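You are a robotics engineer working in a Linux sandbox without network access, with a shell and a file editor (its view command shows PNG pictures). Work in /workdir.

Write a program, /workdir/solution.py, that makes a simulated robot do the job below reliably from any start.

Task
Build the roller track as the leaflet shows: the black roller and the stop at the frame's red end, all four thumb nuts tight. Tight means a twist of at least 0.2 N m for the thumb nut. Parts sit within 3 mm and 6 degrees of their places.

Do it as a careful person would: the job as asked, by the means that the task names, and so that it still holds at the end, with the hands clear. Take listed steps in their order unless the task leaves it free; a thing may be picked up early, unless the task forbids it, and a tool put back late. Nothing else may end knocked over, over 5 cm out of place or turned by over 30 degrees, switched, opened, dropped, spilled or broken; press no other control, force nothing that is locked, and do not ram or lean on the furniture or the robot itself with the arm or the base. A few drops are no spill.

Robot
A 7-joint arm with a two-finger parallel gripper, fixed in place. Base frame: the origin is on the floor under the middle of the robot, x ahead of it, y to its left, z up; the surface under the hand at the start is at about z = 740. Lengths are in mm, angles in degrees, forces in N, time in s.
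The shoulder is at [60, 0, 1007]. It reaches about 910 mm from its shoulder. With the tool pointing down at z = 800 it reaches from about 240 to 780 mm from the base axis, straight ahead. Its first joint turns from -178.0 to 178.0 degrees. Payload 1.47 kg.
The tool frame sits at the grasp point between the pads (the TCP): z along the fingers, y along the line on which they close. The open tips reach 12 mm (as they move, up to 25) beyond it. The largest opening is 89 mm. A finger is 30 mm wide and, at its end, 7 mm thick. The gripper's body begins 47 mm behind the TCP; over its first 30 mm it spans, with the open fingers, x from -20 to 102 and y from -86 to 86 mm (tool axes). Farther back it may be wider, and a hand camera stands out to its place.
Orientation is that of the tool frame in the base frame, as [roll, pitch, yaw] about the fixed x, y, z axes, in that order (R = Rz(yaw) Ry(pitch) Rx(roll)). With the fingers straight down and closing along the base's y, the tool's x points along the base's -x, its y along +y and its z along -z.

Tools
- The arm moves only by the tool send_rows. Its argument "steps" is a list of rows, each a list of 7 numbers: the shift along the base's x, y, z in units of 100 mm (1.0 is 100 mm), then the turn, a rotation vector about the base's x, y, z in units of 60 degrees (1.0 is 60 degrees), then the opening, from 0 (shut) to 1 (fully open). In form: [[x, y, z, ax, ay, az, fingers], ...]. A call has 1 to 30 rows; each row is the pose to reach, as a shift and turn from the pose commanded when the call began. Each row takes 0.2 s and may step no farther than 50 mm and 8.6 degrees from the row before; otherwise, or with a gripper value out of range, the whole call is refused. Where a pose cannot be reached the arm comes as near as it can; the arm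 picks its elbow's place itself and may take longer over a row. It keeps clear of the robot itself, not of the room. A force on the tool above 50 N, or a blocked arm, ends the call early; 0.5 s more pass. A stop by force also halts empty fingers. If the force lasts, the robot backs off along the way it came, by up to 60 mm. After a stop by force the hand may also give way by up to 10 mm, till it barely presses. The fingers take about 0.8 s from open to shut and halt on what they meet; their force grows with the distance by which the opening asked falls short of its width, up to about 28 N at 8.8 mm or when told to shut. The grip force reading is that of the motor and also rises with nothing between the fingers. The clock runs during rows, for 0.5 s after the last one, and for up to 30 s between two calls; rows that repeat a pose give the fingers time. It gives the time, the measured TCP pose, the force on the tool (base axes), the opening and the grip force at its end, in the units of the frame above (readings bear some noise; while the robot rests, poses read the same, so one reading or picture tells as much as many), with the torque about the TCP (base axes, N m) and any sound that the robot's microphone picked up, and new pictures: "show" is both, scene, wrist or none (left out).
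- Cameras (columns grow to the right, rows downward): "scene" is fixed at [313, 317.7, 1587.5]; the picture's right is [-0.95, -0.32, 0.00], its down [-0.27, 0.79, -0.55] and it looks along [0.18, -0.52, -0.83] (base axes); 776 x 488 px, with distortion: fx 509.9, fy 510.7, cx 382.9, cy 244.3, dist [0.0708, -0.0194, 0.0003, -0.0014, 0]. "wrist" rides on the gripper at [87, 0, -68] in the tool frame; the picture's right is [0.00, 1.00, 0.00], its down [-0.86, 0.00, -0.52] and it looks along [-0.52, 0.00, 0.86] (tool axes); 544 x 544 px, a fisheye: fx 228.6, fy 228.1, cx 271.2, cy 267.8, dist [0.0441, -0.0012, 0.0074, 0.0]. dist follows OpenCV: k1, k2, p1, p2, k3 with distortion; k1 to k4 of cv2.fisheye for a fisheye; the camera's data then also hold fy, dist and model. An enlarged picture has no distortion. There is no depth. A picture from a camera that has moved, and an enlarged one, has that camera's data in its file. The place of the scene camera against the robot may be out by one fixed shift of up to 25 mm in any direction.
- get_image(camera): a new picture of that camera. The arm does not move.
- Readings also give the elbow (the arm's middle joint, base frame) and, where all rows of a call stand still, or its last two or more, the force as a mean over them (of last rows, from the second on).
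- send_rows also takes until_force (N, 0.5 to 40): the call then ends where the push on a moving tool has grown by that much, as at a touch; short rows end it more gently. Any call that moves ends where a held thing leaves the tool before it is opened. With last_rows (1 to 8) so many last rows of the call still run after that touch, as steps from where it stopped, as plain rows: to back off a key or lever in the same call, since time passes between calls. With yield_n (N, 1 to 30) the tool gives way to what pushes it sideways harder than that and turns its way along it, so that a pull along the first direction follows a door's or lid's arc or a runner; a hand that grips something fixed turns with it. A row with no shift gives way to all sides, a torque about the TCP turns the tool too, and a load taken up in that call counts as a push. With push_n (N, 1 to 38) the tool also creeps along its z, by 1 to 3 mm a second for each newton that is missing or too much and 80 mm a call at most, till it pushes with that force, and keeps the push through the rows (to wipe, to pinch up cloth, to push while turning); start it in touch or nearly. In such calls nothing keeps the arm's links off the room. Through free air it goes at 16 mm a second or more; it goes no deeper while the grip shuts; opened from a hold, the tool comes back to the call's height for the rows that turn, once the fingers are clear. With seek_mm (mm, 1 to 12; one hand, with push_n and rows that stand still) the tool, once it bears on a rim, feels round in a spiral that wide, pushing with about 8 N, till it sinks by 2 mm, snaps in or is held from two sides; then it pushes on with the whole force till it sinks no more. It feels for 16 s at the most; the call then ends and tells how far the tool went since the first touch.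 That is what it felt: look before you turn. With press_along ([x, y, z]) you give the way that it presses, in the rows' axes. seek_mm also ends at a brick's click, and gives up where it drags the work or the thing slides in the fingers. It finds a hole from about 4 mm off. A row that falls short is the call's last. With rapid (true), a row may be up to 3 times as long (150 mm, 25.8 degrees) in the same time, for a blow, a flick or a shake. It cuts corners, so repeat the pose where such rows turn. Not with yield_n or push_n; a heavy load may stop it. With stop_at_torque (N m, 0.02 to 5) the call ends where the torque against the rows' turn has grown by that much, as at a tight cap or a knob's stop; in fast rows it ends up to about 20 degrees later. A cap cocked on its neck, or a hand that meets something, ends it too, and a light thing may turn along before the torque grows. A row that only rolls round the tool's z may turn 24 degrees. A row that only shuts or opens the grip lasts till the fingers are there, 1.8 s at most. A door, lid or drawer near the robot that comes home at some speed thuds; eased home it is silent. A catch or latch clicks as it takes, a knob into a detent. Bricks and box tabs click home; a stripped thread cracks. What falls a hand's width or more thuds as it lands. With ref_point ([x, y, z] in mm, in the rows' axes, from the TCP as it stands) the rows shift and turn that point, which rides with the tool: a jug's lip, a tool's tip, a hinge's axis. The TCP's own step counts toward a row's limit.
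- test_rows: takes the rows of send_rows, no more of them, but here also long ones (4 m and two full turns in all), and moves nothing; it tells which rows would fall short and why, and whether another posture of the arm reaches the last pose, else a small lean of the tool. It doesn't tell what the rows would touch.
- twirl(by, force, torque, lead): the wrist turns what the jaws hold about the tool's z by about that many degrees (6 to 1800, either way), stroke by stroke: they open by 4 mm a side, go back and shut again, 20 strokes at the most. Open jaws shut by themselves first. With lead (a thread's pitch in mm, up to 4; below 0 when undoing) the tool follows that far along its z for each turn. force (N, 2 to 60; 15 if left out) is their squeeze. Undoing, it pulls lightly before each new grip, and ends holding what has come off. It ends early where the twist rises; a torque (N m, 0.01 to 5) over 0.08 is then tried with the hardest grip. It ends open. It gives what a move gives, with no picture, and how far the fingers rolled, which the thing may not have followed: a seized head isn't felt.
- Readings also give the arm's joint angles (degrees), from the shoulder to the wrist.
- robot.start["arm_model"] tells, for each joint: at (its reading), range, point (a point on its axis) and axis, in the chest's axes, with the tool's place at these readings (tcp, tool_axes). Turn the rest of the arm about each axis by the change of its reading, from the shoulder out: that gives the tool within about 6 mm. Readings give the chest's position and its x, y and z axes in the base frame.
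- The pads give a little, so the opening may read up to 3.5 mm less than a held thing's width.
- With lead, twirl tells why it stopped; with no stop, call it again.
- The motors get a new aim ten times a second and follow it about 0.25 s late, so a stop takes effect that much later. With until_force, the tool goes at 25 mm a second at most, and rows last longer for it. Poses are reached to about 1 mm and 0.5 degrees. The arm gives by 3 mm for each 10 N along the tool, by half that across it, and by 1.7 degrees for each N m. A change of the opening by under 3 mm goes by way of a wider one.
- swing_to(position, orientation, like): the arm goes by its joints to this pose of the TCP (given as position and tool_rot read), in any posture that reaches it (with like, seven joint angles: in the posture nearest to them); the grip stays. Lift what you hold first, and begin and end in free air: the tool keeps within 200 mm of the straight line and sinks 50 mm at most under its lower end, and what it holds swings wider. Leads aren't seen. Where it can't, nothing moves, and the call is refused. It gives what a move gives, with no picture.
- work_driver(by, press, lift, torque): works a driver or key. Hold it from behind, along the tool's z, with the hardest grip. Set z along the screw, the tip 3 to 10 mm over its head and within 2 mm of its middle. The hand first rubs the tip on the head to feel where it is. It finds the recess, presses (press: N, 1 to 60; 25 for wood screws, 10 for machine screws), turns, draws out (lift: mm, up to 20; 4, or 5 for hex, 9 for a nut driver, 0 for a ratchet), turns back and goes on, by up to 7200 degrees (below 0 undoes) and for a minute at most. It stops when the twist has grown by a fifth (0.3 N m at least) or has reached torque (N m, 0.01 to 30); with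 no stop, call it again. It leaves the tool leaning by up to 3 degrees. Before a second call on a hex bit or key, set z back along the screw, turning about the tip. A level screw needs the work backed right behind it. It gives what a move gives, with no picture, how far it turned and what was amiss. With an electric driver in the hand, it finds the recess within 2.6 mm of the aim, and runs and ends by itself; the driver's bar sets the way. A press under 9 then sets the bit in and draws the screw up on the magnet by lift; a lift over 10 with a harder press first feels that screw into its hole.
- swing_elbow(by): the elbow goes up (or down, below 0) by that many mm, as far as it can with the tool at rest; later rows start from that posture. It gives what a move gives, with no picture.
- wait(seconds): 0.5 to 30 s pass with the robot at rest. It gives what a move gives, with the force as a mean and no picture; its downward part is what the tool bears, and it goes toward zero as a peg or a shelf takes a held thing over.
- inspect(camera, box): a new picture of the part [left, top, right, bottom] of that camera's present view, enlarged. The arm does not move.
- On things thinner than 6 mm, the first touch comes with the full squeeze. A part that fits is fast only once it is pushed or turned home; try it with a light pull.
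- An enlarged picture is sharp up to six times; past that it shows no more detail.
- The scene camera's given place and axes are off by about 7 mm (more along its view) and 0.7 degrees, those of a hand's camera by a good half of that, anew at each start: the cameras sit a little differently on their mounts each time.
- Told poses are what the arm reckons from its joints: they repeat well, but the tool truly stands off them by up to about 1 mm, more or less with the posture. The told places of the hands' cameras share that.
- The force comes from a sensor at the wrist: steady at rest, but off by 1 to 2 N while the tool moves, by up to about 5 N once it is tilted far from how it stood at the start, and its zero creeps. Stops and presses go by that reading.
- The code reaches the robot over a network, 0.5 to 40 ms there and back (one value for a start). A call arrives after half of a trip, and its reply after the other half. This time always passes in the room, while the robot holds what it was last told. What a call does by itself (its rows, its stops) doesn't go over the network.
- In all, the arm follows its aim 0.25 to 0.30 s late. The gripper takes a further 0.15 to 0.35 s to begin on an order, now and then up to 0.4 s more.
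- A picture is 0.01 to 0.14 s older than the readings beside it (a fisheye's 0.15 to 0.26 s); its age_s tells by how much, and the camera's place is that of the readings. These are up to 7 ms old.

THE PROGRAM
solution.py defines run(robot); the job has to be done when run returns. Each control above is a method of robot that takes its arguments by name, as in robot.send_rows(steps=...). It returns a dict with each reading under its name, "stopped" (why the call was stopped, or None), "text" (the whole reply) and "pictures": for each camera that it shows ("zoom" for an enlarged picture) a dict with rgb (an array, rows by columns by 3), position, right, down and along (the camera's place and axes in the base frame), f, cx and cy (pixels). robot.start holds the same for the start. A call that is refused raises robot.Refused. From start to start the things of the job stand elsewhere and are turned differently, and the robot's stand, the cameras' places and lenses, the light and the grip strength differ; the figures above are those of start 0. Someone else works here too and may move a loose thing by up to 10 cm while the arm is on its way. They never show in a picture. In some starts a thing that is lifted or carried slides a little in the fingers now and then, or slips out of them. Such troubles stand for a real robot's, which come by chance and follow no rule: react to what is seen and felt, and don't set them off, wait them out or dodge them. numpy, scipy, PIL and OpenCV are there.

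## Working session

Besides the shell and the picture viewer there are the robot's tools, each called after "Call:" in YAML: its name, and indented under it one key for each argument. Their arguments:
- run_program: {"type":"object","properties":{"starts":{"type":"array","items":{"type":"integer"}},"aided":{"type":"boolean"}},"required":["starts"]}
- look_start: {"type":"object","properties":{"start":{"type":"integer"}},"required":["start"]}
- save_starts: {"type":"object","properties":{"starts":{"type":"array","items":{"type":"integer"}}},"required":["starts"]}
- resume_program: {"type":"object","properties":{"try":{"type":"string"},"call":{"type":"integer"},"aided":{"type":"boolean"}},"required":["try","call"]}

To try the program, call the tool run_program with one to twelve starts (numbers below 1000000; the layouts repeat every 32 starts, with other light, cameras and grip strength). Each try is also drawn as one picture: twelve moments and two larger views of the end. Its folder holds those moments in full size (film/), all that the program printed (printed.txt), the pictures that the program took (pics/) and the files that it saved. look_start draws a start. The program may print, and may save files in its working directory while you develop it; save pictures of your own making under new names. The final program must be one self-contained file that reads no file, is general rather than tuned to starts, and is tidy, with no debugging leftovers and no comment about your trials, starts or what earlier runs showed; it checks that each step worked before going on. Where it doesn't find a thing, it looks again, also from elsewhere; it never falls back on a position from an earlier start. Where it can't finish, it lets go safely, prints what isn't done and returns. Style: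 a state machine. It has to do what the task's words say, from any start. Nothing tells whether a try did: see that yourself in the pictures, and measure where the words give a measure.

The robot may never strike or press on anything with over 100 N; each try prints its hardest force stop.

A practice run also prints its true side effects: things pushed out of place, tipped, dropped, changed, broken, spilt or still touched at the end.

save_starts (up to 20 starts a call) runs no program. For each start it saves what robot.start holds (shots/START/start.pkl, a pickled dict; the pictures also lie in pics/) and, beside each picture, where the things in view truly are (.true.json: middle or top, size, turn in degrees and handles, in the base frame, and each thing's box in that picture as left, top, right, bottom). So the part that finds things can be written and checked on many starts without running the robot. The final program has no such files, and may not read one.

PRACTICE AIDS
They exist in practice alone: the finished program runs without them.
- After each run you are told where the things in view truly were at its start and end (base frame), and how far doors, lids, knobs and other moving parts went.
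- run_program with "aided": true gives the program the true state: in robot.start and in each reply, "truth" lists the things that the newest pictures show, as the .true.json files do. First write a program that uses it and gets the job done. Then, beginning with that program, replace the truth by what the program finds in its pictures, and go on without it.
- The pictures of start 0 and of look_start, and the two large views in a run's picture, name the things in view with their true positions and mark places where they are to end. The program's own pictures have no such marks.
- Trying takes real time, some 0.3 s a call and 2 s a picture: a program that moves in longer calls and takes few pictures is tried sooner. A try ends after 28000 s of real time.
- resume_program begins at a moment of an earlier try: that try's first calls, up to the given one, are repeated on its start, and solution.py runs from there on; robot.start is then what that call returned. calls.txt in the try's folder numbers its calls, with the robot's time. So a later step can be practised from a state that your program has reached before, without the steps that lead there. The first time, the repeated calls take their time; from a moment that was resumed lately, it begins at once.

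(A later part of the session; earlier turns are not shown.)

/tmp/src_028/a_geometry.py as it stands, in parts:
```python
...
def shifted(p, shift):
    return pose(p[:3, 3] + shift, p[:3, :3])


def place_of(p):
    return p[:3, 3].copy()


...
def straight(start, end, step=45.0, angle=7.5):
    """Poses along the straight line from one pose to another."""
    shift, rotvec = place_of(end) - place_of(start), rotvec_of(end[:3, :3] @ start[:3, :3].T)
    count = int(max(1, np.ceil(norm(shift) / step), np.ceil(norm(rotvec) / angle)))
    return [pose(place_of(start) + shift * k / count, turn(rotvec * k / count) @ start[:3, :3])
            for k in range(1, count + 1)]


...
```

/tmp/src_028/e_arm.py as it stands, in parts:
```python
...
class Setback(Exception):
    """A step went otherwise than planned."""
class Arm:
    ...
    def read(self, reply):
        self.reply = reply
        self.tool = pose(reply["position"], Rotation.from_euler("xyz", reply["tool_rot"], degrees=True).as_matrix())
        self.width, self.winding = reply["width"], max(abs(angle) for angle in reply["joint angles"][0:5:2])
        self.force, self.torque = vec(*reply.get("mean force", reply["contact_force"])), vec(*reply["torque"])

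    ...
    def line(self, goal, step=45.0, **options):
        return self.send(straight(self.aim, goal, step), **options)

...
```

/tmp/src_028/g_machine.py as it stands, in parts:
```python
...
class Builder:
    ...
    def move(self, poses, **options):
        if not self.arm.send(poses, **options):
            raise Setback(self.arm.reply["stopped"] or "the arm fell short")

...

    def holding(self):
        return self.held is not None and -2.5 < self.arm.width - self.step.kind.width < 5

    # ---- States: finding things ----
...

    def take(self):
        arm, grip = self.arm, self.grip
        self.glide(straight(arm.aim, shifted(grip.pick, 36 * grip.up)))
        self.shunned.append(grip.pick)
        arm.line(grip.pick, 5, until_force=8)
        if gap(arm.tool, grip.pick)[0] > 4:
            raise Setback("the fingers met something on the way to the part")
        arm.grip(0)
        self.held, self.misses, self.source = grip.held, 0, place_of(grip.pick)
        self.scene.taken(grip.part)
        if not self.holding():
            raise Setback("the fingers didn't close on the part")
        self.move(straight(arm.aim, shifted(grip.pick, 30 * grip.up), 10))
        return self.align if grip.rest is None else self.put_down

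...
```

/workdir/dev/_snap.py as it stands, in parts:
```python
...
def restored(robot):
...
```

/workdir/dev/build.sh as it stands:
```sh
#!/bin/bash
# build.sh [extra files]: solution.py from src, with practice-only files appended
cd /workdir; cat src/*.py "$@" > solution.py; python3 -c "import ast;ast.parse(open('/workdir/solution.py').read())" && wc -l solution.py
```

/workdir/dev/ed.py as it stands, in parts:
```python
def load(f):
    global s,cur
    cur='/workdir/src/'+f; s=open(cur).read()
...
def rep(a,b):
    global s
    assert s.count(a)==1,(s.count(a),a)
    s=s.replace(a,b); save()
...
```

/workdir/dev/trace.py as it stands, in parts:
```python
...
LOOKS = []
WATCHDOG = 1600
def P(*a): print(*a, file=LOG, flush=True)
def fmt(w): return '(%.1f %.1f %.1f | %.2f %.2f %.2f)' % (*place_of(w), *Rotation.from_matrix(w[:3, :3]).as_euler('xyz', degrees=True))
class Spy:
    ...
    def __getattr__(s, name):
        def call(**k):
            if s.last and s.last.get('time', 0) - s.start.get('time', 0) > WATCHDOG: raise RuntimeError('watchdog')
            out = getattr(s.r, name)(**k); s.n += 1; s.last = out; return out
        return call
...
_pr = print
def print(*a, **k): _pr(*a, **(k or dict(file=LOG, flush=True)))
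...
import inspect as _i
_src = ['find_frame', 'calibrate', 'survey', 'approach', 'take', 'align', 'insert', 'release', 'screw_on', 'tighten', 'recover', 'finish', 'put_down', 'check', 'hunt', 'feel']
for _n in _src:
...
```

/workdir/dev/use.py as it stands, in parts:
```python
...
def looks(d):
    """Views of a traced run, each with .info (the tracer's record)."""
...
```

View /workdir/v/a.png

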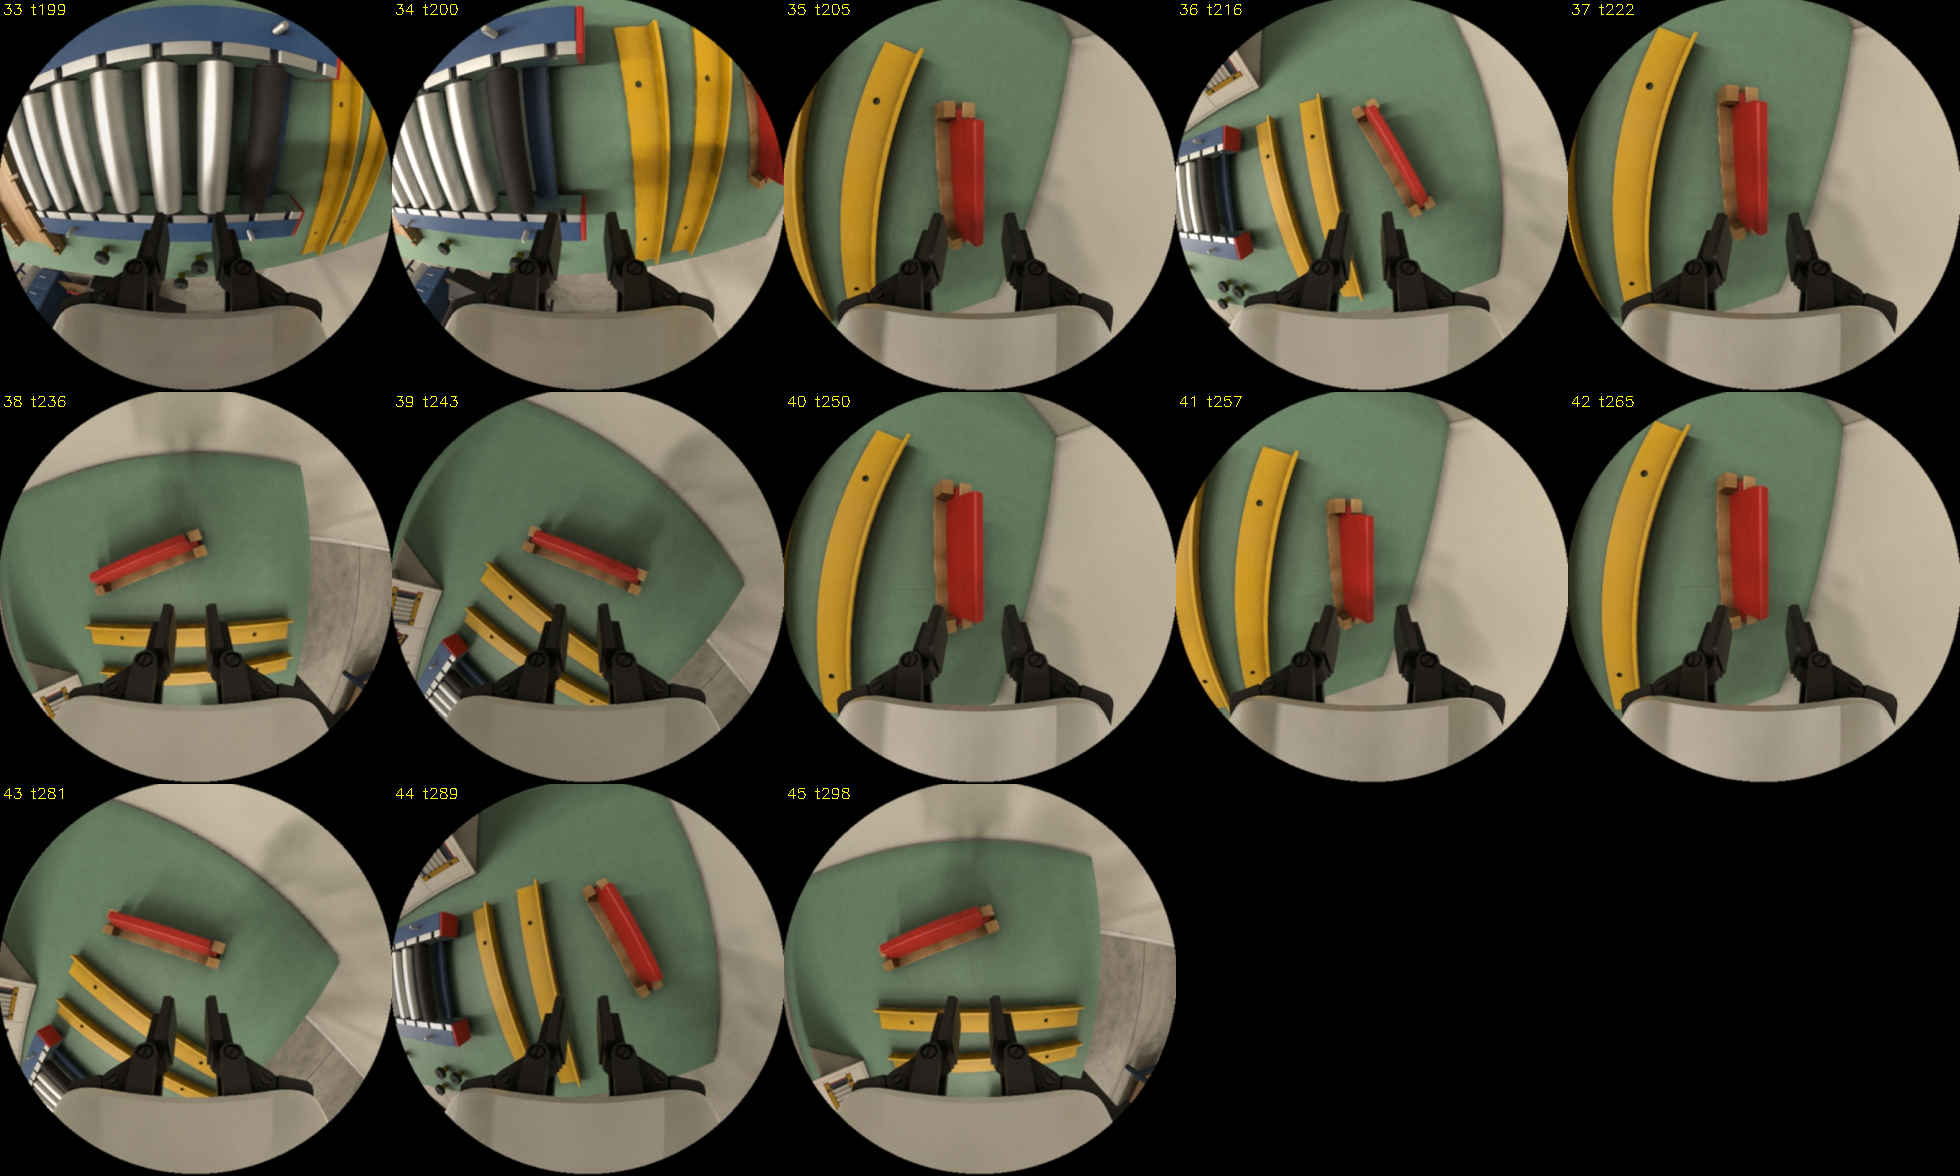

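View /workdir/runs/028_start1021/film.png

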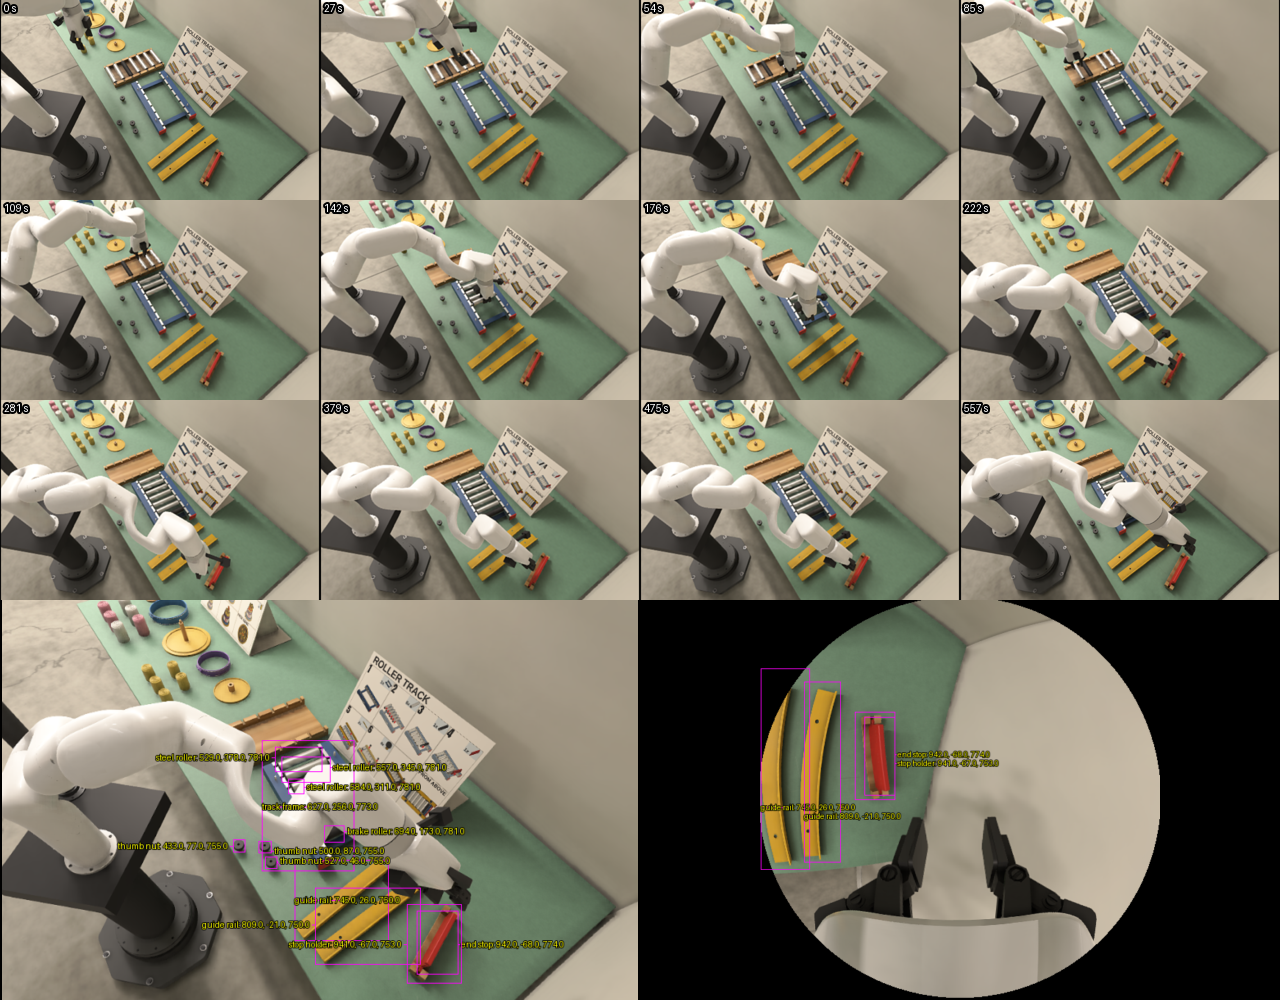

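```bash
cd /workdir; cat dev/snap.py; cat dev/x.py; for d in runs/02[456]_start*; do awk -v d=$d '/^== take \| stop/{f=1;n=0} f&&/^  #/{n++; if(n>=2&&n<=4) print substr(d,6), $0; if(n==4) f=0}' $d/log.txt; done | awk '{print}' | sed -E 's/ q \[.*\] S/ S/; s/ e \[[^]]*\]//; s/ T \[[^]]*\]//; s/ +/ /g' | grep -E "S6[23][0-9]|S64" | cut -c1-150 | head -70
```

```text
# snap.py RUN LOOK -> dev/_snap.py : state of a traced run at a look, for resumed experiments
import sys,pickle,base64
L=pickle.load(open(f'/workdir/runs/{sys.argv[1]}/looks.pkl','rb'))[int(sys.argv[2])]
L.pop('truth')
import numpy as np
def plain(x):
    if isinstance(x,np.ndarray): return {'__a':x.tolist()}
    if isinstance(x,dict): return {k:plain(v) for k,v in x.items()}
    if isinstance(x,(list,tuple)): return [plain(v) for v in x]
    if isinstance(x,np.generic): return x.item()
    return x
open('/workdir/dev/_snap.py','w').write('''
def _un(x):
    if isinstance(x, dict): return np.array(x['__a']) if '__a' in x else {k: _un(v) for k, v in x.items()}
    return [_un(v) for v in x] if isinstance(x, list) else x
SNAP = _un(%r)
def restored(robot):
    global B
    B = Builder(Spy(robot)); B.state = 'exp'; i = SNAP; S = B.scene
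    B.arm.mount, B.arm.table, S.frame, B.held = i['mount'], i['table'], i['frame'], i['held']
    B.steps = leaflet_steps(np.sign(S.frame[:3, 1] @ (place_of(S.frame) - SHOULDER)))
    for s, d in zip(B.steps, i['done']):
        s.done = d
        if d: S.track = S.track.joined(s.kind.shape, shifted(s.seat, -6 * UP) if s.kind is NUT_KIND else s.seat, s.kind is RAIL_KIND)
    B.step = next((s for s in B.steps if s.name == i['step']), None)
    S.fixtures = {k: ({'leaflet': LEAFLET, 'rack': RACK, 'holder': HOLDER}[k], w) for k, w in i['fixtures'].items()}
    K = {k.name: k for k in (STEEL_KIND, BLACK_KIND, STOP_KIND, RAIL_KIND, NUT_KIND)}
    S.loose = [Part(K[n], w, *s) for n, w, *s in i['loose']]; S.vacated = i.get('vacated', [])
    for p in S.loose:
        if p.slot is not None: S.racked[p.slot] = p.kind
    if B.held is not None: B.arm.opening = 0
    return B
''' % plain(L))
print('call',L['n'],L['state'],L['step'])
def run(robot):
    B = restored(robot)
    B.find_frame = B.approach
    try: B.run()
    except Exception: P(traceback.format_exc()); _pr(traceback.format_exc()[-400:])
    P('END', B.arm.reply['time']); _pr('done', sum(s.done for s in B.steps))
024_start27 #113 t190.3 n8 until_for=8 [839. -36.8 807.1] [40.2 30.2 0.1] F [ 1.2 -0.2 0.1] w 41.5 0.1 S622 
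024_start27 #114 t192.2 n1 [839. -36.9 807.4] [40.2 30.2 0.1] F [ 0.7 -0.4 0.1] w 12.1 28.0 S622 
024_start27 #115 t193.5 n4 [839.1 -37.2 836.9] [40.2 30.1 0.1] F [ 0.8 -0.6 -0.9] w 12.1 27.9 S623 
024_start28 #117 t194.0 n8 until_for=8 [848.5 -21.6 807.2] [26.1 25.1 -0.2] F [ 0.5 -0.6 -0.1] w 41.7 0.1 S627 
024_start28 #118 t195.4 n1 [848.4 -21.6 807.1] [26.1 25.1 -0.2] F [ 0.6 -0.6 -0.1] w 12.0 27.6 S627 
024_start28 #119 t196.5 n3 [847.7 -22. 836. ] [26.1 25. -0.2] F [ 0.5 -0.6 -1. ] w 12.0 27.9 S627 
024_start30 #111 t194.9 n8 until_for=8 [ 558.9 -605.3 807.6] [ 9. 19.6 -11.9] F [-0.2 0. -0.5] w 41.6 0.1 S631 
024_start30 #112 t197.1 n1 [ 558.9 -605.4 807.6] [ 9. 19.6 -11.9] F [-0.1 -0. 0.1] w 11.9 27.7 S631 
024_start30 #113 t198.4 n4 [ 557.6 -598.9 835. ] [ 9. 19.6 -11.9] F [-0.3 -0.1 -1.1] w 11.9 27.6 S626 
024_start31 #149 t261.6 n8 until_for=8 [861.7 -1.5 802.3] [ 65.4 -0. -28.1] F [-0.6 -0.4 0.2] w 41.5 0.1 S629 
024_start31 #150 t263.5 n1 [861.6 -2.1 802.2] [ 65.8 -0. -28.1] F [-0. -0.2 0.5] w 11.6 27.6 S628 
024_start33 #111 t193.4 n8 until_for=8 [ 529.9 -662.6 807.3] [-19.3 40.2 0.2] F [-0.4 -0.6 1.1] w 41.6 0.1 S624 
024_start33 #112 t194.8 n1 [ 529.9 -662.6 807.3] [-19.3 40.2 0.2] F [-0.4 -0.6 1.1] w 12.0 22.0 S624 
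024_start33 #113 t196.1 n4 [ 529.9 -662.3 836.8] [-19.3 40.1 0.1] F [-0.4 -0.4 0.4] w 12.0 21.3 S622 
024_start34 #113 t198.2 n8 until_for=8 [ 550.3 -629.7 805.4] [ 11.2 14.9 -20. ] F [-0.6 0.4 0.1] w 41.5 0.0 S628 
024_start34 #114 t199.5 n1 [ 550.8 -629.1 805.8] [ 11.3 14.9 -20.1] F [-0.1 -0. 0.6] w 11.9 27.6 S627 
024_start37 #111 t189.8 n8 until_for=8 [ 466.9 -595.1 805.1] [-5.8 9.9 0.1] F [-0.4 0.2 0.1] w 41.4 0.1 S620 
024_start37 #112 t191.4 n1 [ 467.2 -594.9 805.3] [-5.8 10.2 0.2] F [-0.2 0.2 0.2] w 12.2 25.7 S620 
024_start37 #113 t192.7 n4 [ 466.6 -595. 834.9] [-5.8 10.2 0.1] F [-0.6 -0.2 -0.7] w 12.2 26.0 S621 
024_start38 #113 t195.2 n8 until_for=8 [875.7 37.2 807.1] [32.3 35. -0.2] F [-0.7 0.1 0.4] w 41.6 0.1 S631 
024_start38 #114 t197.1 n1 [875.7 37.1 807.1] [32.3 35. -0.2] F [-0.8 -0. 0.2] w 11.9 27.7 S631 
024_start38 #115 t198.4 n4 [876.1 36.8 837. ] [32.4 34.9 -0.2] F [-0.8 0. -0.4] w 11.9 27.9 S631 
024_start39 #113 t196.7 n8 until_for=8 [ 485.5 -592. 805.9] [ 4.4 14.9 -0. ] F [ 0.4 0. -0.7] w 41.6 0.1 S623 
024_start39 #114 t198.6 n1 [ 485.5 -591.9 805.9] [ 4.4 14.9 -0. ] F [ 0.2 -0. -0.6] w 12.0 27.5 S623 
024_start39 #115 t199.7 n3 [ 485.1 -592.5 835.7] [ 4.4 14.9 -0. ] F [ 0.2 0.1 -1.4] w 12.0 28.0 S626 
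024_start48 #111 t195.6 n8 until_for=8 [ 479.1 -612. 803.2] [11.7 4.8 -8. ] F [-0.2 0.1 0.2] w 41.7 0.2 S628 
024_start48 #112 t197.7 n1 [ 479. -612. 803.9] [12.2 4.9 -8. ] F [-0.2 0.2 0.2] w 12.1 27.6 S628 
024_start48 #113 t198.8 n3 [ 477.5 -607.7 833.7] [12.2 4.9 -8. ] F [-0.4 0.2 -0.4] w 12.1 27.7 S625 
025_start38 #132 t208.6 n8 until_for=8 [876.1 37.6 806.8] [32.3 35.1 0.2] F [-0.6 0.3 0.2] w 41.6 0.1 S631 
025_start38 #133 t209.9 n1 [876.2 37.4 807.3] [32.3 34.9 -0.2] F [-0.9 0. 0.4] w 11.9 28.1 S631 
025_start38 #134 t211.0 n3 [876. 37.6 836.5] [32.3 34.8 -0.2] F [-0.7 0. -0.1] w 11.9 27.7 S630 
025_start42 #143 t228.7 n8 until_for=8 [ 383.5 -779.3 801.2] [ 25. 0. -35.8] F [-0.2 1.7 0.4] w 41.6 0.0 S640 
025_start42 #144 t230.2 n1 [ 383.8 -779.2 801.3] [ 24.9 0.2 -36. ] F [0.1 1.6 0.9] w 12.0 27.5 S639 
025_start42 #145 t231.5 n3 [ 376.3 -762.9 825.2] [ 24.9 0.1 -35.8] F [-0.1 1.8 -0.3] w 12.0 28.1 S621 
025_start44 #132 t205.8 n8 until_for=8 [ 628.5 -563.3 806.6] [ 4.8 40.1 -4. ] F [-1.3 0.1 -0.5] w 41.7 0.0 S627 
025_start44 #133 t207.4 n1 [ 628.8 -563. 806.4] [ 4.8 40.1 -4. ] F [-0.8 -0.1 -0.2] w 12.1 27.9 S627 
025_start44 #134 t208.7 n4 [ 628.8 -560.9 836.7] [ 4.8 40. -4. ] F [-0.7 0.1 -1. ] w 12.1 28.2 S625 
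025_start46 #136 t218.6 n8 until_for=8 [ 497.2 -674.6 806.5] [-15.1 39.9 -0.1] F [0.2 0. 0. ] w 41.5 0.1 S626 
025_start46 #137 t220.2 n1 [ 497.3 -674.6 806.6] [-15.1 39.9 -0.1] F [0.1 0.1 0.1] w 11.9 28.2 S626 
025_start46 #138 t221.6 n4 [ 497.3 -674.2 836.3] [-15. 39.8 -0.1] F [-0.1 0. -0.4] w 11.9 27.8 S625 
025_start52 #134 t223.6 n8 until_for=8 [889.2 -94.9 805.3] [ 55.6 20.1 -32.1] F [-0.4 -0.1 0.1] w 41.7 0.1 S628 
025_start52 #135 t224.9 n1 [889. -94.5 805.7] [ 55.6 20.2 -32. ] F [-0.3 0. 1. ] w 16.5 27.9 S628 
025_start55 #132 t204.6 n8 until_for=8 [ 869.2 -152.7 804.5] [ 58. 15.2 -28.1] F [ 0.1 -0.8 0. ] w 41.7 0.0 S631 
025_start55 #133 t206.0 n1 [ 869.1 -152.4 804.6] [ 58. 14.9 -28.2] F [-0. -0.7 0.2] w 16.8 21.8 S631 
025_start57 #147 t273.1 n8 until_for=8 [ 777.9 -101.6 804. ] [51.3 4.9 -4.2] F [-0.3 0. 0.4] w 41.6 0.1 S624 
025_start57 #148 t274.7 n1 [ 778. -101.6 804.4] [51.3 5. -4.2] F [-0. -0.2 0.3] w 12.0 28.4 S624 
025_start57 #149 t275.8 n3 [ 775.7 -100.1 834.3] [51.3 4.9 -4.2] F [-0.1 -0.2 -0.4] w 12.0 27.9 S624 
025_start58 #188 t426.0 n8 until_for=8 [ 446.9 -665.8 803.7] [ 11.2 5. -15.9] F [-0.1 -0.1 0.1] w 41.6 0.0 S627 
025_start58 #189 t427.9 n1 [ 446.8 -665.9 804.1] [ 11.2 5.1 -16. ] F [ 0.1 -0.2 0.8] w 12.0 28.2 S626 
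025_start58 #190 t429.2 n3 [ 445.1 -657.5 831.8] [ 11.2 5. -15.9] F [-0.2 0.1 -0.5] w 12.0 27.9 S620 
025_start59 #136 t206.9 n8 until_for=8 [839.9 -36.6 806.3] [39.9 30. 0.2] F [-2.6 1.3 -0.5] w 41.6 0.0 S624 
025_start59 #137 t208.2 n1 [840. -36.5 806.8] [39.9 30. 0.2] F [-2.8 1.2 -0.7] w 12.0 25.0 S624 
025_start59 #138 t209.4 n3 [839.8 -36.2 836.4] [40. 29.9 0.2] F [-3. 1.3 -1.3] w 12.0 24.7 S624 
025_start64 #154 t260.1 n8 until_for=8 [ 485.6 -686.3 806.8] [-15.7 40.2 0.2] F [ 0.8 2. -1.8] w 41.4 0.0 S631 
025_start64 #155 t261.5 n1 [ 485.9 -686.2 807. ] [-15.6 40.2 0.2] F [ 1. 1.8 -1.9] w 11.8 27.8 S631 
025_start64 #156 t262.7 n3 [ 485.4 -686.2 836.6] [-15.6 40.1 0.2] F [ 0.7 2.1 -2.6] w 11.8 27.9 S630 
025_start65 #145 t236.2 n8 until_for=8 [ 528.7 -662.7 806.6] [-19.5 39.9 -0.2] F [0.1 0. 0.3] w 41.7 0.0 S623 
025_start65 #146 t237.5 n1 [ 528.7 -662.7 806.4] [-19.5 39.9 -0.2] F [ 0. -0.2 0.4] w 12.0 26.2 S623 
025_start65 #147 t238.9 n4 [ 528.5 -662.8 836.6] [-19.5 39.8 -0.2] F [ 0.1 -0.3 -0.7] w 12.0 26.0 S622 
025_start67 #156 t313.4 n8 until_for=8 [759.3 479.9 803.5] [ 97.1 14.8 -36. ] F [-0.2 -0.1 -0.5] w 41.6 0.1 S638 
025_start67 #157 t315.0 n1 [760.3 479.8 805.3] [ 97.2 14.6 -36.4] F [ 0.2 -0. 1. ] w 12.0 27.8 S638 
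025_start67 #158 t316.5 n4 [742.1 477.1 827.4] [ 97. 14.9 -36. ] F [ 0. -0.1 -0.7] w 12.0 28.0 S620 
026_start32 #251 t802.7 n8 until_for=8 [ 486.8 -685.3 807.4] [-15.6 40.1 -0.1] F [-0.4 -0.2 -0.4] w 41.6 0.0 S630 
026_start32 #252 t804.5 n1 [ 486.8 -685.3 807.4] [-15.6 40.1 -0.1] F [-0.4 -0.3 -0.6] w 11.9 28.0 S630 
026_start32 #253 t805.7 n3 [ 486.9 -685.6 836.5] [-15.6 40. -0.1] F [-0.4 -0.4 -1. ] w 11.9 28.1 S629 
026_start35 #171 t343.0 n8 until_for=8 [760.5 479.1 803.5] [ 97.2 14.9 -36. ] F [-0.4 0.2 0.2] w 41.6 0.0 S638 
026_start35 #172 t344.4 n1 [760.7 479.4 805.3] [ 97.1 15. -36. ] F [-0.3 0.2 1.2] w 17.2 27.7 S638 
026_start35 #173 t345.6 n1 [760.8 479.1 804.1] [ 97.1 15. -36. ] F [-0.2 0.4 1.1] w 22.1 0.3 S638 
026_start35 #180 t365.4 n8 until_for=8 [763.9 491.2 804.7] [ 95.9 24.9 -35.9] F [-0.2 0. 0.2] w 42.0 0.0 S641 
026_start35 #181 t367.4 n1 [763.9 491.4 806.1] [ 95.8 25. -36. ] F [-0.5 0.2 1.7] w 16.4 27.3 S641 
```

```bash
cd /workdir; for d in runs/025_start52 runs/025_start55 runs/026_start35 runs/024_start31; do echo $d; awk '/^== take \| stop/{f=1;n=0} f{n++; print; if(n==11) f=0}' $d/log.txt | sed -E 's/ q \[.*\] S/ S/; s/ e \[[^]]*\]//; s/ +/ /g' | cut -c1-170 | head -24; done; grep -n "stop" runs/025_start52/log.txt | head -3
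```

```text
runs/025_start52
== take | stop in slot 8 
 #133 t221.4 n1 [873.8 -83.6 835.2] [ 55.2 20. -32. ] F [ 0.3 -0. 0.1] T [0.03 0.01 0.03] w 41.7 0.1 S609 
 #134 t223.6 n8 until_for=8 [889.2 -94.9 805.3] [ 55.6 20.1 -32.1] F [-0.4 -0.1 0.1] T [ 0.02 -0.07 0.01] w 41.7 0.1 S628 
 #135 t224.9 n1 [889. -94.5 805.7] [ 55.6 20.2 -32. ] F [-0.3 0. 1. ] T [0.05 0.03 0.04] w 16.5 27.9 S628 
 #136 t226.3 n3 [875.8 -85.6 829.6] [ 55.6 20.1 -32.1] F [-0.3 0.2 -0.6] T [-0.02 -0.05 -0.01] w 12.0 27.6 S612 
== align | stop in slot 8 held (-4.9 0.0 59.6 | 180.00 -20.00 0.00)
 #137 t228.8 n8 [742.7 91.5 855.3] [51.5 20.1 -0.2] F [-0.1 -0.3 -0.6] T [ 0.05 -0.04 0. ] w 12.0 28.1 S559 
 #138 LOOK 37
 held STOP q0.96 s45 (745.2 95.0 795.7 | -0.20 -0.10 51.55) moved (-0.7 0.4 -0.0 | -0.01 0.00 0.02) 0.1s
 fit track q0.91 s288 (626.3 191.1 740.3 | -0.02 0.01 -38.69) moved (0.5 -0.3 0.3 | -0.02 0.01 0.02) 0.1s
== insert | stop in slot 8 held (-4.2 -0.4 59.6 | -179.99 -20.00 -0.02)
runs/025_start55
== take | stop in slot 8 
 #131 t202.5 n1 [ 854.3 -144.3 836.6] [ 57.8 15.3 -28.1] F [ 0.2 -0.9 -0.1] T [0.12 0.02 0.06] w 41.7 0.1 S614 
 #132 t204.6 n8 until_for=8 [ 869.2 -152.7 804.5] [ 58. 15.2 -28.1] F [ 0.1 -0.8 0. ] T [0.1 0.02 0.05] w 41.7 0.0 S631 
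 #133 t206.0 n1 [ 869.1 -152.4 804.6] [ 58. 14.9 -28.2] F [-0. -0.7 0.2] T [0.07 0.04 0.03] w 16.8 21.8 S631 
 #134 t207.3 n3 [ 857.4 -145.6 830.6] [ 58. 14.9 -28.2] F [ 0. -1.1 -0.7] T [0.15 0.01 0.08] w 12.0 21.7 S618 
== align | stop in slot 8 held (-3.5 0.0 59.0 | 180.00 -15.00 0.00)
 #135 t210.1 n9 [801.5 91.7 854.2] [42.8 14.8 -0.2] F [ 0.3 -0.5 -1.4] T [0.05 0.02 0. ] w 12.0 22.1 S626 
 #136 LOOK 36
 held STOP q1.00 s49 (803.0 93.2 795.2 | -0.20 0.20 42.90) moved (-1.2 0.3 -0.0 | -0.00 0.00 0.06) 0.1s
 fit track q0.91 s291 (699.7 206.3 740.1 | 0.01 -0.01 -47.36) moved (0.5 -0.3 0.1 | 0.01 -0.01 -0.03) 0.1s
== insert | stop in slot 8 held (-2.3 -0.3 59.0 | -180.00 -15.00 -0.06)
runs/026_start35
== take | stop in slot 8 
 #170 t340.9 n1 [739.8 476.7 832.1] [ 97.7 14.9 -36.2] F [0.1 0.2 0.1] T [ 0.01 0.01 -0.01] w 41.6 0.2 S618 
 #171 t343.0 n8 until_for=8 [760.5 479.1 803.5] [ 97.2 14.9 -36. ] F [-0.4 0.2 0.2] T [-0.02 -0.04 -0.02] w 41.6 0.0 S638 
 #172 t344.4 n1 [760.7 479.4 805.3] [ 97.1 15. -36. ] F [-0.3 0.2 1.2] T [-0.01 0. -0.02] w 17.2 27.7 S638 
!! SETBACK the fingers didn't close on the part
Setback at stop in slot 8: the fingers didn't close on the part.
== recover | stop in slot 8 held (-48.5 0.0 59.0 | 180.00 -15.00 0.00)
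 #173 t345.6 n1 [760.8 479.1 804.1] [ 97.1 15. -36. ] F [-0.2 0.4 1.1] T [ 0. -0.02 -0.02] w 22.1 0.3 S638 
 #174 t347.1 n3 [761. 479.1 853.8] [ 97.1 15. -36. ] F [-0.3 -0.3 0. ] T [ 0. -0.01 0. ] w 22.1 0.0 S636 
== hunt | stop in slot 8 
 #175 t349.7 n8 [713.4 436.2 890.6] [74.4 24.8 -0. ] F [-0.4 0.1 0. ] T [-0.02 -0.01 -0.01] w 22.1 0.0 S643 
== take | stop in slot 8 
 #179 t363.1 n1 [743.1 488.9 833.4] [ 95.8 24.9 -36. ] F [ 0.2 0.2 -0.1] T [0.02 0. 0.02] w 42.0 0.0 S620 
 #180 t365.4 n8 until_for=8 [763.9 491.2 804.7] [ 95.9 24.9 -35.9] F [-0.2 0. 0.2] T [-0.01 -0.01 -0.01] w 42.0 0.0 S641 
 #181 t367.4 n1 [763.9 491.4 806.1] [ 95.8 25. -36. ] F [-0.5 0.2 1.7] T [-0.04 -0.02 -0.04] w 16.4 27.3 S641 
 #182 t368.7 n3 [746.8 488.8 828.1] [ 95.9 24.8 -35.8] F [ 0. 0. -0.5] T [-0.02 0. 0. ] w 12.0 27.9 S623 
== align | stop in slot 8 held (-36.5 0.0 59.9 | 180.00 -25.00 0.00)
 #183 t372.7 n15 [234. 466.9 856.1] [90.9 25. 0.1] F [-0.1 0.4 -1. ] T [-0.01 -0.03 -0.02] w 12.0 27.6 S336 
 #184 LOOK 46
 held STOP q0.96 s72 (233.8 502.5 796.2 | 0.10 0.00 90.97) moved (-0.9 -0.5 -0.0 | 0.01 0.00 0.03) 0.1s
 fit track q0.91 s362 (387.8 506.5 740.5 | 0.02 0.02 -178.81) moved (-0.4 0.2 0.5 | 0.02 0.02 -0.02) 0.1s
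== insert | stop in slot 8 held (-35.6 0.5 59.9 | 179.99 -25.00 -0.03)
runs/024_start31
== take | stop in slot 8 
 #148 t259.4 n1 [846. 5.4 833.5] [ 65.5 -0.1 -28.1] F [ 0. -0.3 -0.3] T [ 0.06 -0.01 0.03] w 41.5 0.0 S614 
 #149 t261.6 n8 until_for=8 [861.7 -1.5 802.3] [ 65.4 -0. -28.1] F [-0.6 -0.4 0.2] T [ 0.06 -0.08 0.04] w 41.5 0.1 S629 
 #150 t263.5 n1 [861.6 -2.1 802.2] [ 65.8 -0. -28.1] F [-0. -0.2 0.5] T [ 0.06 -0.08 0.02] w 11.6 27.6 S628 
 #151 t264.8 n3 [848.5 3.2 828.1] [ 65.9 -0.1 -28.1] F [-0.3 -0.5 -0.8] T [ 0.06 -0.05 0.05] w 11.6 27.7 S615 
== align | stop in slot 8 held (0.0 0.0 55.9 | 180.00 0.00 0.00)
 #152 t267.6 n9 [679.1 156.4 851.9] [51.9 0.1 0. ] F [-0. -0.2 -1.2] T [ 0.04 -0.05 0. ] w 11.6 27.6 S570 
 #153 LOOK 41
 held STOP q0.98 s52 (679.2 156.0 797.7 | 0.01 0.01 51.88) moved (-0.4 -0.3 1.7 | 0.01 0.11 -0.02) 0.1s
 fit track q0.88 s280 (558.7 251.7 740.4 | -0.03 0.00 -38.09) moved (0.2 0.4 0.4 | -0.03 0.00 0.01) 0.1s
== insert | stop in slot 8 held (0.3 0.3 54.2 | 179.99 -0.11 0.02)
42:  #26 t50.2 n13 yield_n=2 until_for=6.5 [507.3 288.  794.2] [51.3  0.4 -0.1] e [0.9 0.9 9. ] F [-0.4 -0.1 -0.1] T [-0.07  0.02 -0.01] w 27.6 27.4 q [ 47  26 -15 114  10  41 -25] S455 STOP stopped in row 12: the force on the tool changed by as much as was asked; the commanded po 
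77:  #44 t90.6 n13 yield_n=2 until_for=6.5 [541.8 261.2 799.3] [51.3  3.8 -0. ] e [0.2 0.4 9.2] F [-1.1 -0.3  1.5] T [-0.11  0.   -0.03] w 27.6 27.5 q [ 45  27 -18 113  16  39 -34] S458 STOP stopped in row 12: the force on the tool changed by as much as was asked; the commanded po 
107:  #60 t113.8 n13 yield_n=2 until_for=6.5 [575.1 233.  794.1] [51.2  0.  -0.1] e [0.4 0.1 9.2] F [-0.1 -0.3 -0.7] T [ 0.05 -0.02  0.  ] w 27.6 27.8 q [ 42  32 -20 105  15  46 -37] S490 STOP stopped in row 11: the force on the tool changed by as much as was asked; the commanded po 
```

```bash
cd /workdir; cat > /tmp/e8.py <<'EOF'
exec(open('/workdir/dev/ed.py').read())
load('g_machine.py')
rep('''    def holding(self):
        return self.held is not None and -2.5 < self.arm.width - self.step.kind.width < 5
''','''    def holding(self, slack=0.0):
        return self.held is not None and -2.5 < self.arm.width - self.step.kind.width < 5 + slack
''')
rep('''    def take(self):
        arm, grip = self.arm, self.grip
''','''    def take(self):
        """Grips the part and lifts it. One that is taken at a slant lies flat on the pads only once it is up."""
        arm, grip = self.arm, self.grip
''')
rep('''        if not self.holding():
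            raise Setback("the fingers didn't close on the part")
        self.move(straight(arm.aim, shifted(grip.pick, 30 * grip.up), 10))
''','''        if not self.holding(slack=18 * abs(grip.pick[:3, 1] @ grip.part.where[:3, 2])):
            raise Setback("the fingers didn't close on the part")
        self.move(straight(arm.aim, shifted(grip.pick, 30 * grip.up), 10))
        if not self.holding():
            arm.line(grip.pick, 5, until_force=4)
            raise Setback("the part doesn't settle in the fingers")
''')
EOF
python3 /tmp/e8.py
python3 - <<'EOF'
p='/workdir/dev/trace.py'; s=open(p).read()
s=s.replace("WATCHDOG = 1600\n","WATCHDOG = 1600\nWALL = [time.time(), 1500]\n")
s=s.replace("            out = getattr(s.r, name)(**k)","            if time.time() - WALL[0] > WALL[1]: raise RuntimeError('wall clock')\n            out = getattr(s.r, name)(**k)")
s=s.replace("'hunt', 'feel']","'hunt', 'feel', 'roll_out']")
open(p,'w').write(s)
open('/workdir/dev/x2.py','w').write('''
WALL[1] = 400
WATCHDOG = 300
def run(robot):
    B = restored(robot); S = B.scene
    S.loose = [p for p in S.loose if not p.stray]; S.emptied = {k for k in range(7) if S.racked[k] is None}
    B.last_seen = B.source = place_of(B.arm.tool); B.held = None
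    B.find_frame = B.hunt; B.choose = lambda: None
    try: B.run()
    except Exception: P(traceback.format_exc()); _pr(traceback.format_exc()[-400:])
    P('END', B.arm.reply['time']); _pr('done', sum(s.done for s in B.steps))
''')
import pickle
for r,st in (('026_start53','slot 6'),('026_start49','black'),('026_start36','slot 5'),('026_start40','slot 3'),('026_start45','slot 4')):
    L=pickle.load(open(f'/workdir/runs/{r}/looks.pkl','rb'))
    print(r,[(k,l['n'],l['state']) for k,l in enumerate(L) if st in l['step']][:9])
EOF
```

```text
026_start53 [(32, 126, 'hunt'), (33, 128, 'approach'), (34, 132, 'hunt'), (35, 134, 'approach'), (36, 138, 'hunt'), (37, 140, 'hunt'), (38, 142, 'approach'), (39, 144, 'approach'), (40, 148, 'hunt')]
026_start49 [(35, 138, 'approach'), (36, 148, 'hunt'), (37, 150, 'hunt'), (38, 152, 'hunt'), (39, 154, 'hunt'), (40, 156, 'hunt'), (41, 158, 'hunt'), (42, 160, 'hunt'), (43, 162, 'hunt')]
026_start36 [(41, 158, 'approach'), (42, 167, 'align'), (43, 171, 'hunt'), (44, 173, 'approach'), (45, 175, 'approach'), (46, 181, 'align'), (47, 183, 'align'), (48, 189, 'check'), (49, 191, 'check')]
026_start40 [(15, 50, 'approach'), (16, 60, 'hunt')]
026_start45 [(27, 99, 'approach'), (28, 109, 'hunt')]
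```

```bash
cd /workdir; python3 dev/snap.py 026_start40 16; dev/build.sh dev/trace.py dev/_snap.py dev/x2.py
```

```text
call 60 hunt steel roller in slot 3
1938 solution.py
```

Call:
resume_program:
  try: "026_start40"
  call: 60
  aided: true

```text
refused: try: one of 028_start1021, 028_start1020, 028_start1018, 028_start1016, 028_start1022, 028_start1012, 028_start1013, 028_start1019, 028_start1014, 028_start1015, 028_start1023, 028_start1017
```

```bash
cd /workdir; d=$(ls -dt runs/*start40* | head -1); echo $d; sed -E 's/ q \[.*\] S/ S/; s/ e \[[^]]*\]//; s/ T \[[^]]*\]//; s/ +/ /g' $d/log.txt | cut -c1-150 | head -90
```

```text
runs/026_start40
== find_frame | 
 #1 t1.0 n2 [ 454.8 -5.7 1109.9] [-179.9 -0.2 0. ] F [ 0.2 -0.3 0.3] w 88.8 0.1 S472 
 #2 t4.6 SWING [ 454. 69. 1130.] [ 9.7 25.2 0. ] F [ 0.1 -0.4 -0.4] q [ 10 -34 0 130 0 59 0] None
 #3 t5.6 n1 [ 453.9 69. 1130.1] [ 9.8 25.2 -0. ] F [ 0.1 -0.3 -0.4] w 88.8 0.0 S387 
 #4 LOOK 0
== calibrate | 
 #5 t8.9 n11 [ 445.5 -270.9 940.2] [ 3.1 24.8 0.1] F [ 0. -0.7 -0.3] w 88.8 0.1 S350 
 #6 LOOK 1
 #7 t12.5 n13 [ 443.1 -210.7 899.9] [82.9 0. 0.1] F [-0.1 -0.2 0.2] w 88.8 0.0 S388 
 #8 LOOK 2
 #9 t16.2 n13 [ 479. -138.1 890.1] [ 2.9 0. -0.2] F [ 0.1 -0.2 0.5] w 88.8 0.1 S387 
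 #10 LOOK 3
 #11 t19.0 n9 [ 492.4 -398.4 889.9] [ 3.1 -0. 0. ] F [-0.1 -0.4 0.5] w 88.8 0.1 S528 
 #12 LOOK 4
 #13 t22.6 n13 [ 448.3 -330.9 900.3] [-77.1 0.2 0.1] F [-0.3 -0.2 0.3] w 88.8 0.0 S455 
 #14 LOOK 5
 cal [-2.49 -5.11 1.86 -0.18 0.67 -0.81] (493.5 -276.6 740.0 | 0.00 0.00 -86.68) 0.9213250517598344
== survey | 
 #15 t26.2 n9 [ 417.4 -228.2 1129.2] [-32.8 25.1 -0.2] F [-0.8 -0.1 0.1] w 88.8 0.0 S401 
 #16 LOOK 6
 fit FRAME q0.94 s514 (493.5 -276.1 739.9 | -0.00 0.01 -86.71) moved (-0.5 0.0 -0.1 | -0.00 0.01 -0.02) 0.1s
 parts 0.5s slot0 slot1 slot2 slot3 slot5
 parts 0.4s (526.1 -671.4 747.0 | 0.00 -0.00 172.02)
 parts 3.7s (438.8 -591.2 740.0 | 0.00 -0.00 -3.19) (455.7 -518.1 740.0 | 0.00 0.00 1.60)
 parts 0.1s (311.2 -231.3 740.0 | -0.00 -0.00 -0.00) (277.0 -147.4 740.0 | -0.00 -0.00 -0.00) (334.2 -349.4 740.0 | -0.00 -0.00 0.01) (274.4 -382.4 74
== approach | steel roller in slot 1 
 #17 t36.6 n18 [445.6 54.2 836.3] [85.9 -0.2 0.1] F [ 0.4 -0.3 -0.5] w 40.0 0.0 S323 
 #18 LOOK 7
 parts 0.5s slot0 slot1 slot2 slot3 slot5 slot6
== take | steel roller in slot 1 
 #19 t38.4 n1 [444.6 54.8 811.6] [85.9 -0.2 0.1] F [ 0.2 -0.2 0.2] w 40.0 0.0 S317 
 #20 t40.6 n8 until_for=8 [446.1 55.2 775.8] [85.9 -0.1 0.1] F [ 0.1 -0.2 0.2] w 40.0 0.0 S315 
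 #21 t41.9 n1 [445. 54.6 776.3] [85.9 0.1 -0.3] F [ 0.1 -0.4 0.6] w 27.6 27.8 S312 
 #22 t43.1 n3 [444.7 54.5 806.3] [85.9 0.1 -0.3] F [ 0. 0. -1.1] w 27.6 27.9 S315 
== align | steel roller in slot 1 held (0.0 0.0 12.9 | 180.00 0.00 0.00)
 #23 t46.6 n13 [ 485.2 -122.1 819.4] [ 3.5 0.1 -0.1] F [ 0.4 -0.1 -1.4] w 27.6 27.6 S371 
 #24 LOOK 8
 held STEEL_ROLLER q0.87 s76 (485.2 -121.9 806.5 | -0.10 -0.08 3.59) moved (0.0 0.2 -0.0 | -0.00 0.02 0.09) 0.1s
 fit FRAME q0.90 s216 (493.4 -276.7 740.1 | -0.03 -0.01 -86.66) moved (0.6 -0.1 0.1 | -0.03 -0.01 0.05) 0.1s
== insert | steel roller in slot 1 held (-0.0 -0.2 12.9 | -180.00 -0.02 -0.09)
 #25 t48.2 n2 [ 484.4 -122.4 809.8] [ 3. 0.1 -0. ] F [ 0. -0.2 -0.9] w 27.6 27.8 S369 
 #26 t50.8 n13 yield_n=2 until_for=6.5 [ 485. -123. 794.2] [ 3. 0.1 -0. ] F [ 0.2 -0.4 -0.4] w 27.6 28.0 S368 STOP stopped in row 11: the force on the
== release | steel roller in slot 1 held (-0.0 -0.2 12.9 | -180.00 -0.02 -0.09)
 #27 t52.0 n1 [ 485.1 -123. 794.2] [ 3. 0.1 -0. ] F [-0. -0.2 0.4] w 32.9 0.0 S368 
== check | steel roller in slot 1 
 #28 t53.1 n3 [ 484.5 -122.9 853.6] [ 3. 0.2 -0.1] F [-0.1 -0.3 0.6] w 32.9 0.2 S377 
 #29 t54.5 n2 [ 438.1 -190.7 853.9] [ 3.2 0.1 -0.1] F [-0.2 -0.6 0.7] w 32.9 0.0 S359 
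 #30 LOOK 9
 #31 t56.1 n3 [430.7 -61.2 854.1] [ 3.3 -0.1 0. ] F [-0.3 0.4 0.3] w 32.9 0.0 S315 
 #32 LOOK 10
 fit FRAME q0.90 s280 (493.6 -276.9 740.3 | -0.02 -0.02 -86.64) moved (0.2 0.2 0.3 | -0.02 -0.02 0.02) 0.1s
 fit FRAME q0.92 s230 (493.2 -276.9 739.6 | 0.04 -0.01 -86.66) moved (-0.0 -0.4 -0.4 | 0.04 -0.01 -0.03) 0.1s
 fit STEEL_ROLLER q0.66 s71 (-153.8 2.9 40.3 | 0.00 -0.21 89.74) moved (2.9 -0.2 -0.7 | 0.00 -0.21 -0.26) 0.1s
 fit STEEL_ROLLER q0.45 s25 (-153.9 1.8 47.3 | 0.05 5.66 90.55) moved (1.8 -0.1 0.4 | 0.01 1.13 0.55) 0.0s
 fit STEEL_ROLLER q0.51 s45 (-154.2 0.6 45.0 | 0.04 -5.77 89.51) moved (0.4 0.2 -2.1 | 0.01 -1.25 -0.49) 0.0s
== approach | steel roller in slot 2 
 #33 t60.1 n13 [392.2 58.6 836.2] [85.7 -0.1 -0.1] F [ 0.4 0.3 -0.1] w 39.6 0.0 S272 
 #34 LOOK 11
 parts 0.5s slot0 slot1 slot2 slot3 slot6
== take | steel roller in slot 2 
 #35 t61.9 n1 [392.7 58.4 811.8] [85.7 -0.1 -0.1] F [ 0.3 0.3 -0.1] w 39.6 0.0 S266 
 #36 t64.0 n8 until_for=8 [391.9 58.9 775.5] [85.7 -0.1 -0.1] F [-0.3 -0.3 0.5] w 39.6 0.0 S261 
 #37 t65.2 n1 [392.1 58.8 775.7] [85.7 -0.1 -0.1] F [-0.1 -0.2 0.8] w 27.6 27.9 S261 
 #38 t66.3 n3 [391.8 58.4 805.7] [85.7 -0.1 -0.1] F [-0.2 -0.1 -0.9] w 27.6 27.9 S265 
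== align | steel roller in slot 2 held (0.0 0.0 12.9 | 180.00 0.00 0.00)
 #39 t69.9 n13 [ 486.6 -166.4 819.4] [ 3.6 -0. 0.1] F [ 0.2 -0.7 -1.2] w 27.6 27.8 S387 
 #40 LOOK 12
 held STEEL_ROLLER q0.79 s60 (486.9 -166.2 808.7 | 0.10 0.71 3.54) moved (0.3 0.2 2.2 | -0.00 0.71 -0.06) 0.1s
 fit track q0.87 s192 (493.6 -276.6 739.7 | -0.02 -0.02 -86.61) moved (-0.3 0.4 -0.3 | -0.02 -0.02 0.06) 0.1s
== insert | steel roller in slot 2 held (-0.4 -0.2 10.7 | 180.00 -0.71 0.06)
 #41 t71.4 n2 [ 486.3 -166.6 807.1] [ 3.6 0.6 -0.1] F [-0.3 -0.4 -1.2] w 27.6 27.8 S382 
 #42 t73.9 n13 yield_n=2 until_for=6.5 [ 486.9 -167.3 793.6] [ 3.5 0.2 -0.2] F [0. 0.1 0.4] w 27.6 28.0 S383 STOP stopped in row 10: the force on the 
== release | steel roller in slot 2 held (-0.4 -0.2 10.7 | 180.00 -0.71 0.06)
 #43 t75.4 n1 [ 486.8 -167.3 793.6] [ 3.6 0.2 -0.2] F [-0.4 -0.4 0.3] w 32.4 0.1 S383 
== check | steel roller in slot 2 
 #44 t76.5 n3 [ 486.4 -167. 851. ] [ 3.5 0.8 -0.2] F [-0.3 -0.5 0.3] w 32.9 0.2 S389 
 #45 t77.9 n2 [ 440.4 -234.4 851.3] [ 3.5 0.7 -0.1] F [-0.7 -0.6 0.2] w 32.9 0.0 S379 
 #46 LOOK 13
 #47 t79.5 n3 [ 432.8 -105. 851.5] [ 3.5 0.6 -0. ] F [-0.4 0.6 0.3] w 32.9 0.1 S322 
 #48 LOOK 14
 fit track q0.93 s324 (493.4 -276.5 740.1 | -0.02 -0.02 -86.66) moved (-0.1 -0.2 0.1 | -0.02 -0.02 -0.05) 0.1s
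 fit track q0.89 s251 (493.4 -277.1 740.1 | 0.01 -0.00 -86.62) moved (0.6 -0.0 0.1 | 0.01 -0.00 0.04) 0.1s
 fit STEEL_ROLLER q0.67 s68 (-111.2 -0.5 43.2 | -0.01 -1.75 90.82) moved (-0.5 1.2 2.2 | -0.01 -1.75 0.82) 0.1s
 fit STEEL_ROLLER q0.76 s85 (-111.6 -0.5 44.7 | 0.01 0.01 90.17) moved (-0.3 1.6 -2.3 | -0.01 -4.51 0.17) 0.0s
 fit STEEL_ROLLER q0.61 s60 (-111.0 -0.5 44.9 | 0.01 -3.63 89.92) moved (-0.7 1.0 -2.1 | -0.00 0.89 -0.08) 0.1s
== approach | steel roller in slot 3 
 #49 t83.5 n13 [550.2 46.9 835.4] [85.8 -0.1 -0.1] F [ 0.4 -0.1 -0.1] w 39.6 0.1 S423 
 #50 LOOK 15
 parts 0.6s slot0 slot1 slot2 slot3
== take | steel roller in slot 3 
```

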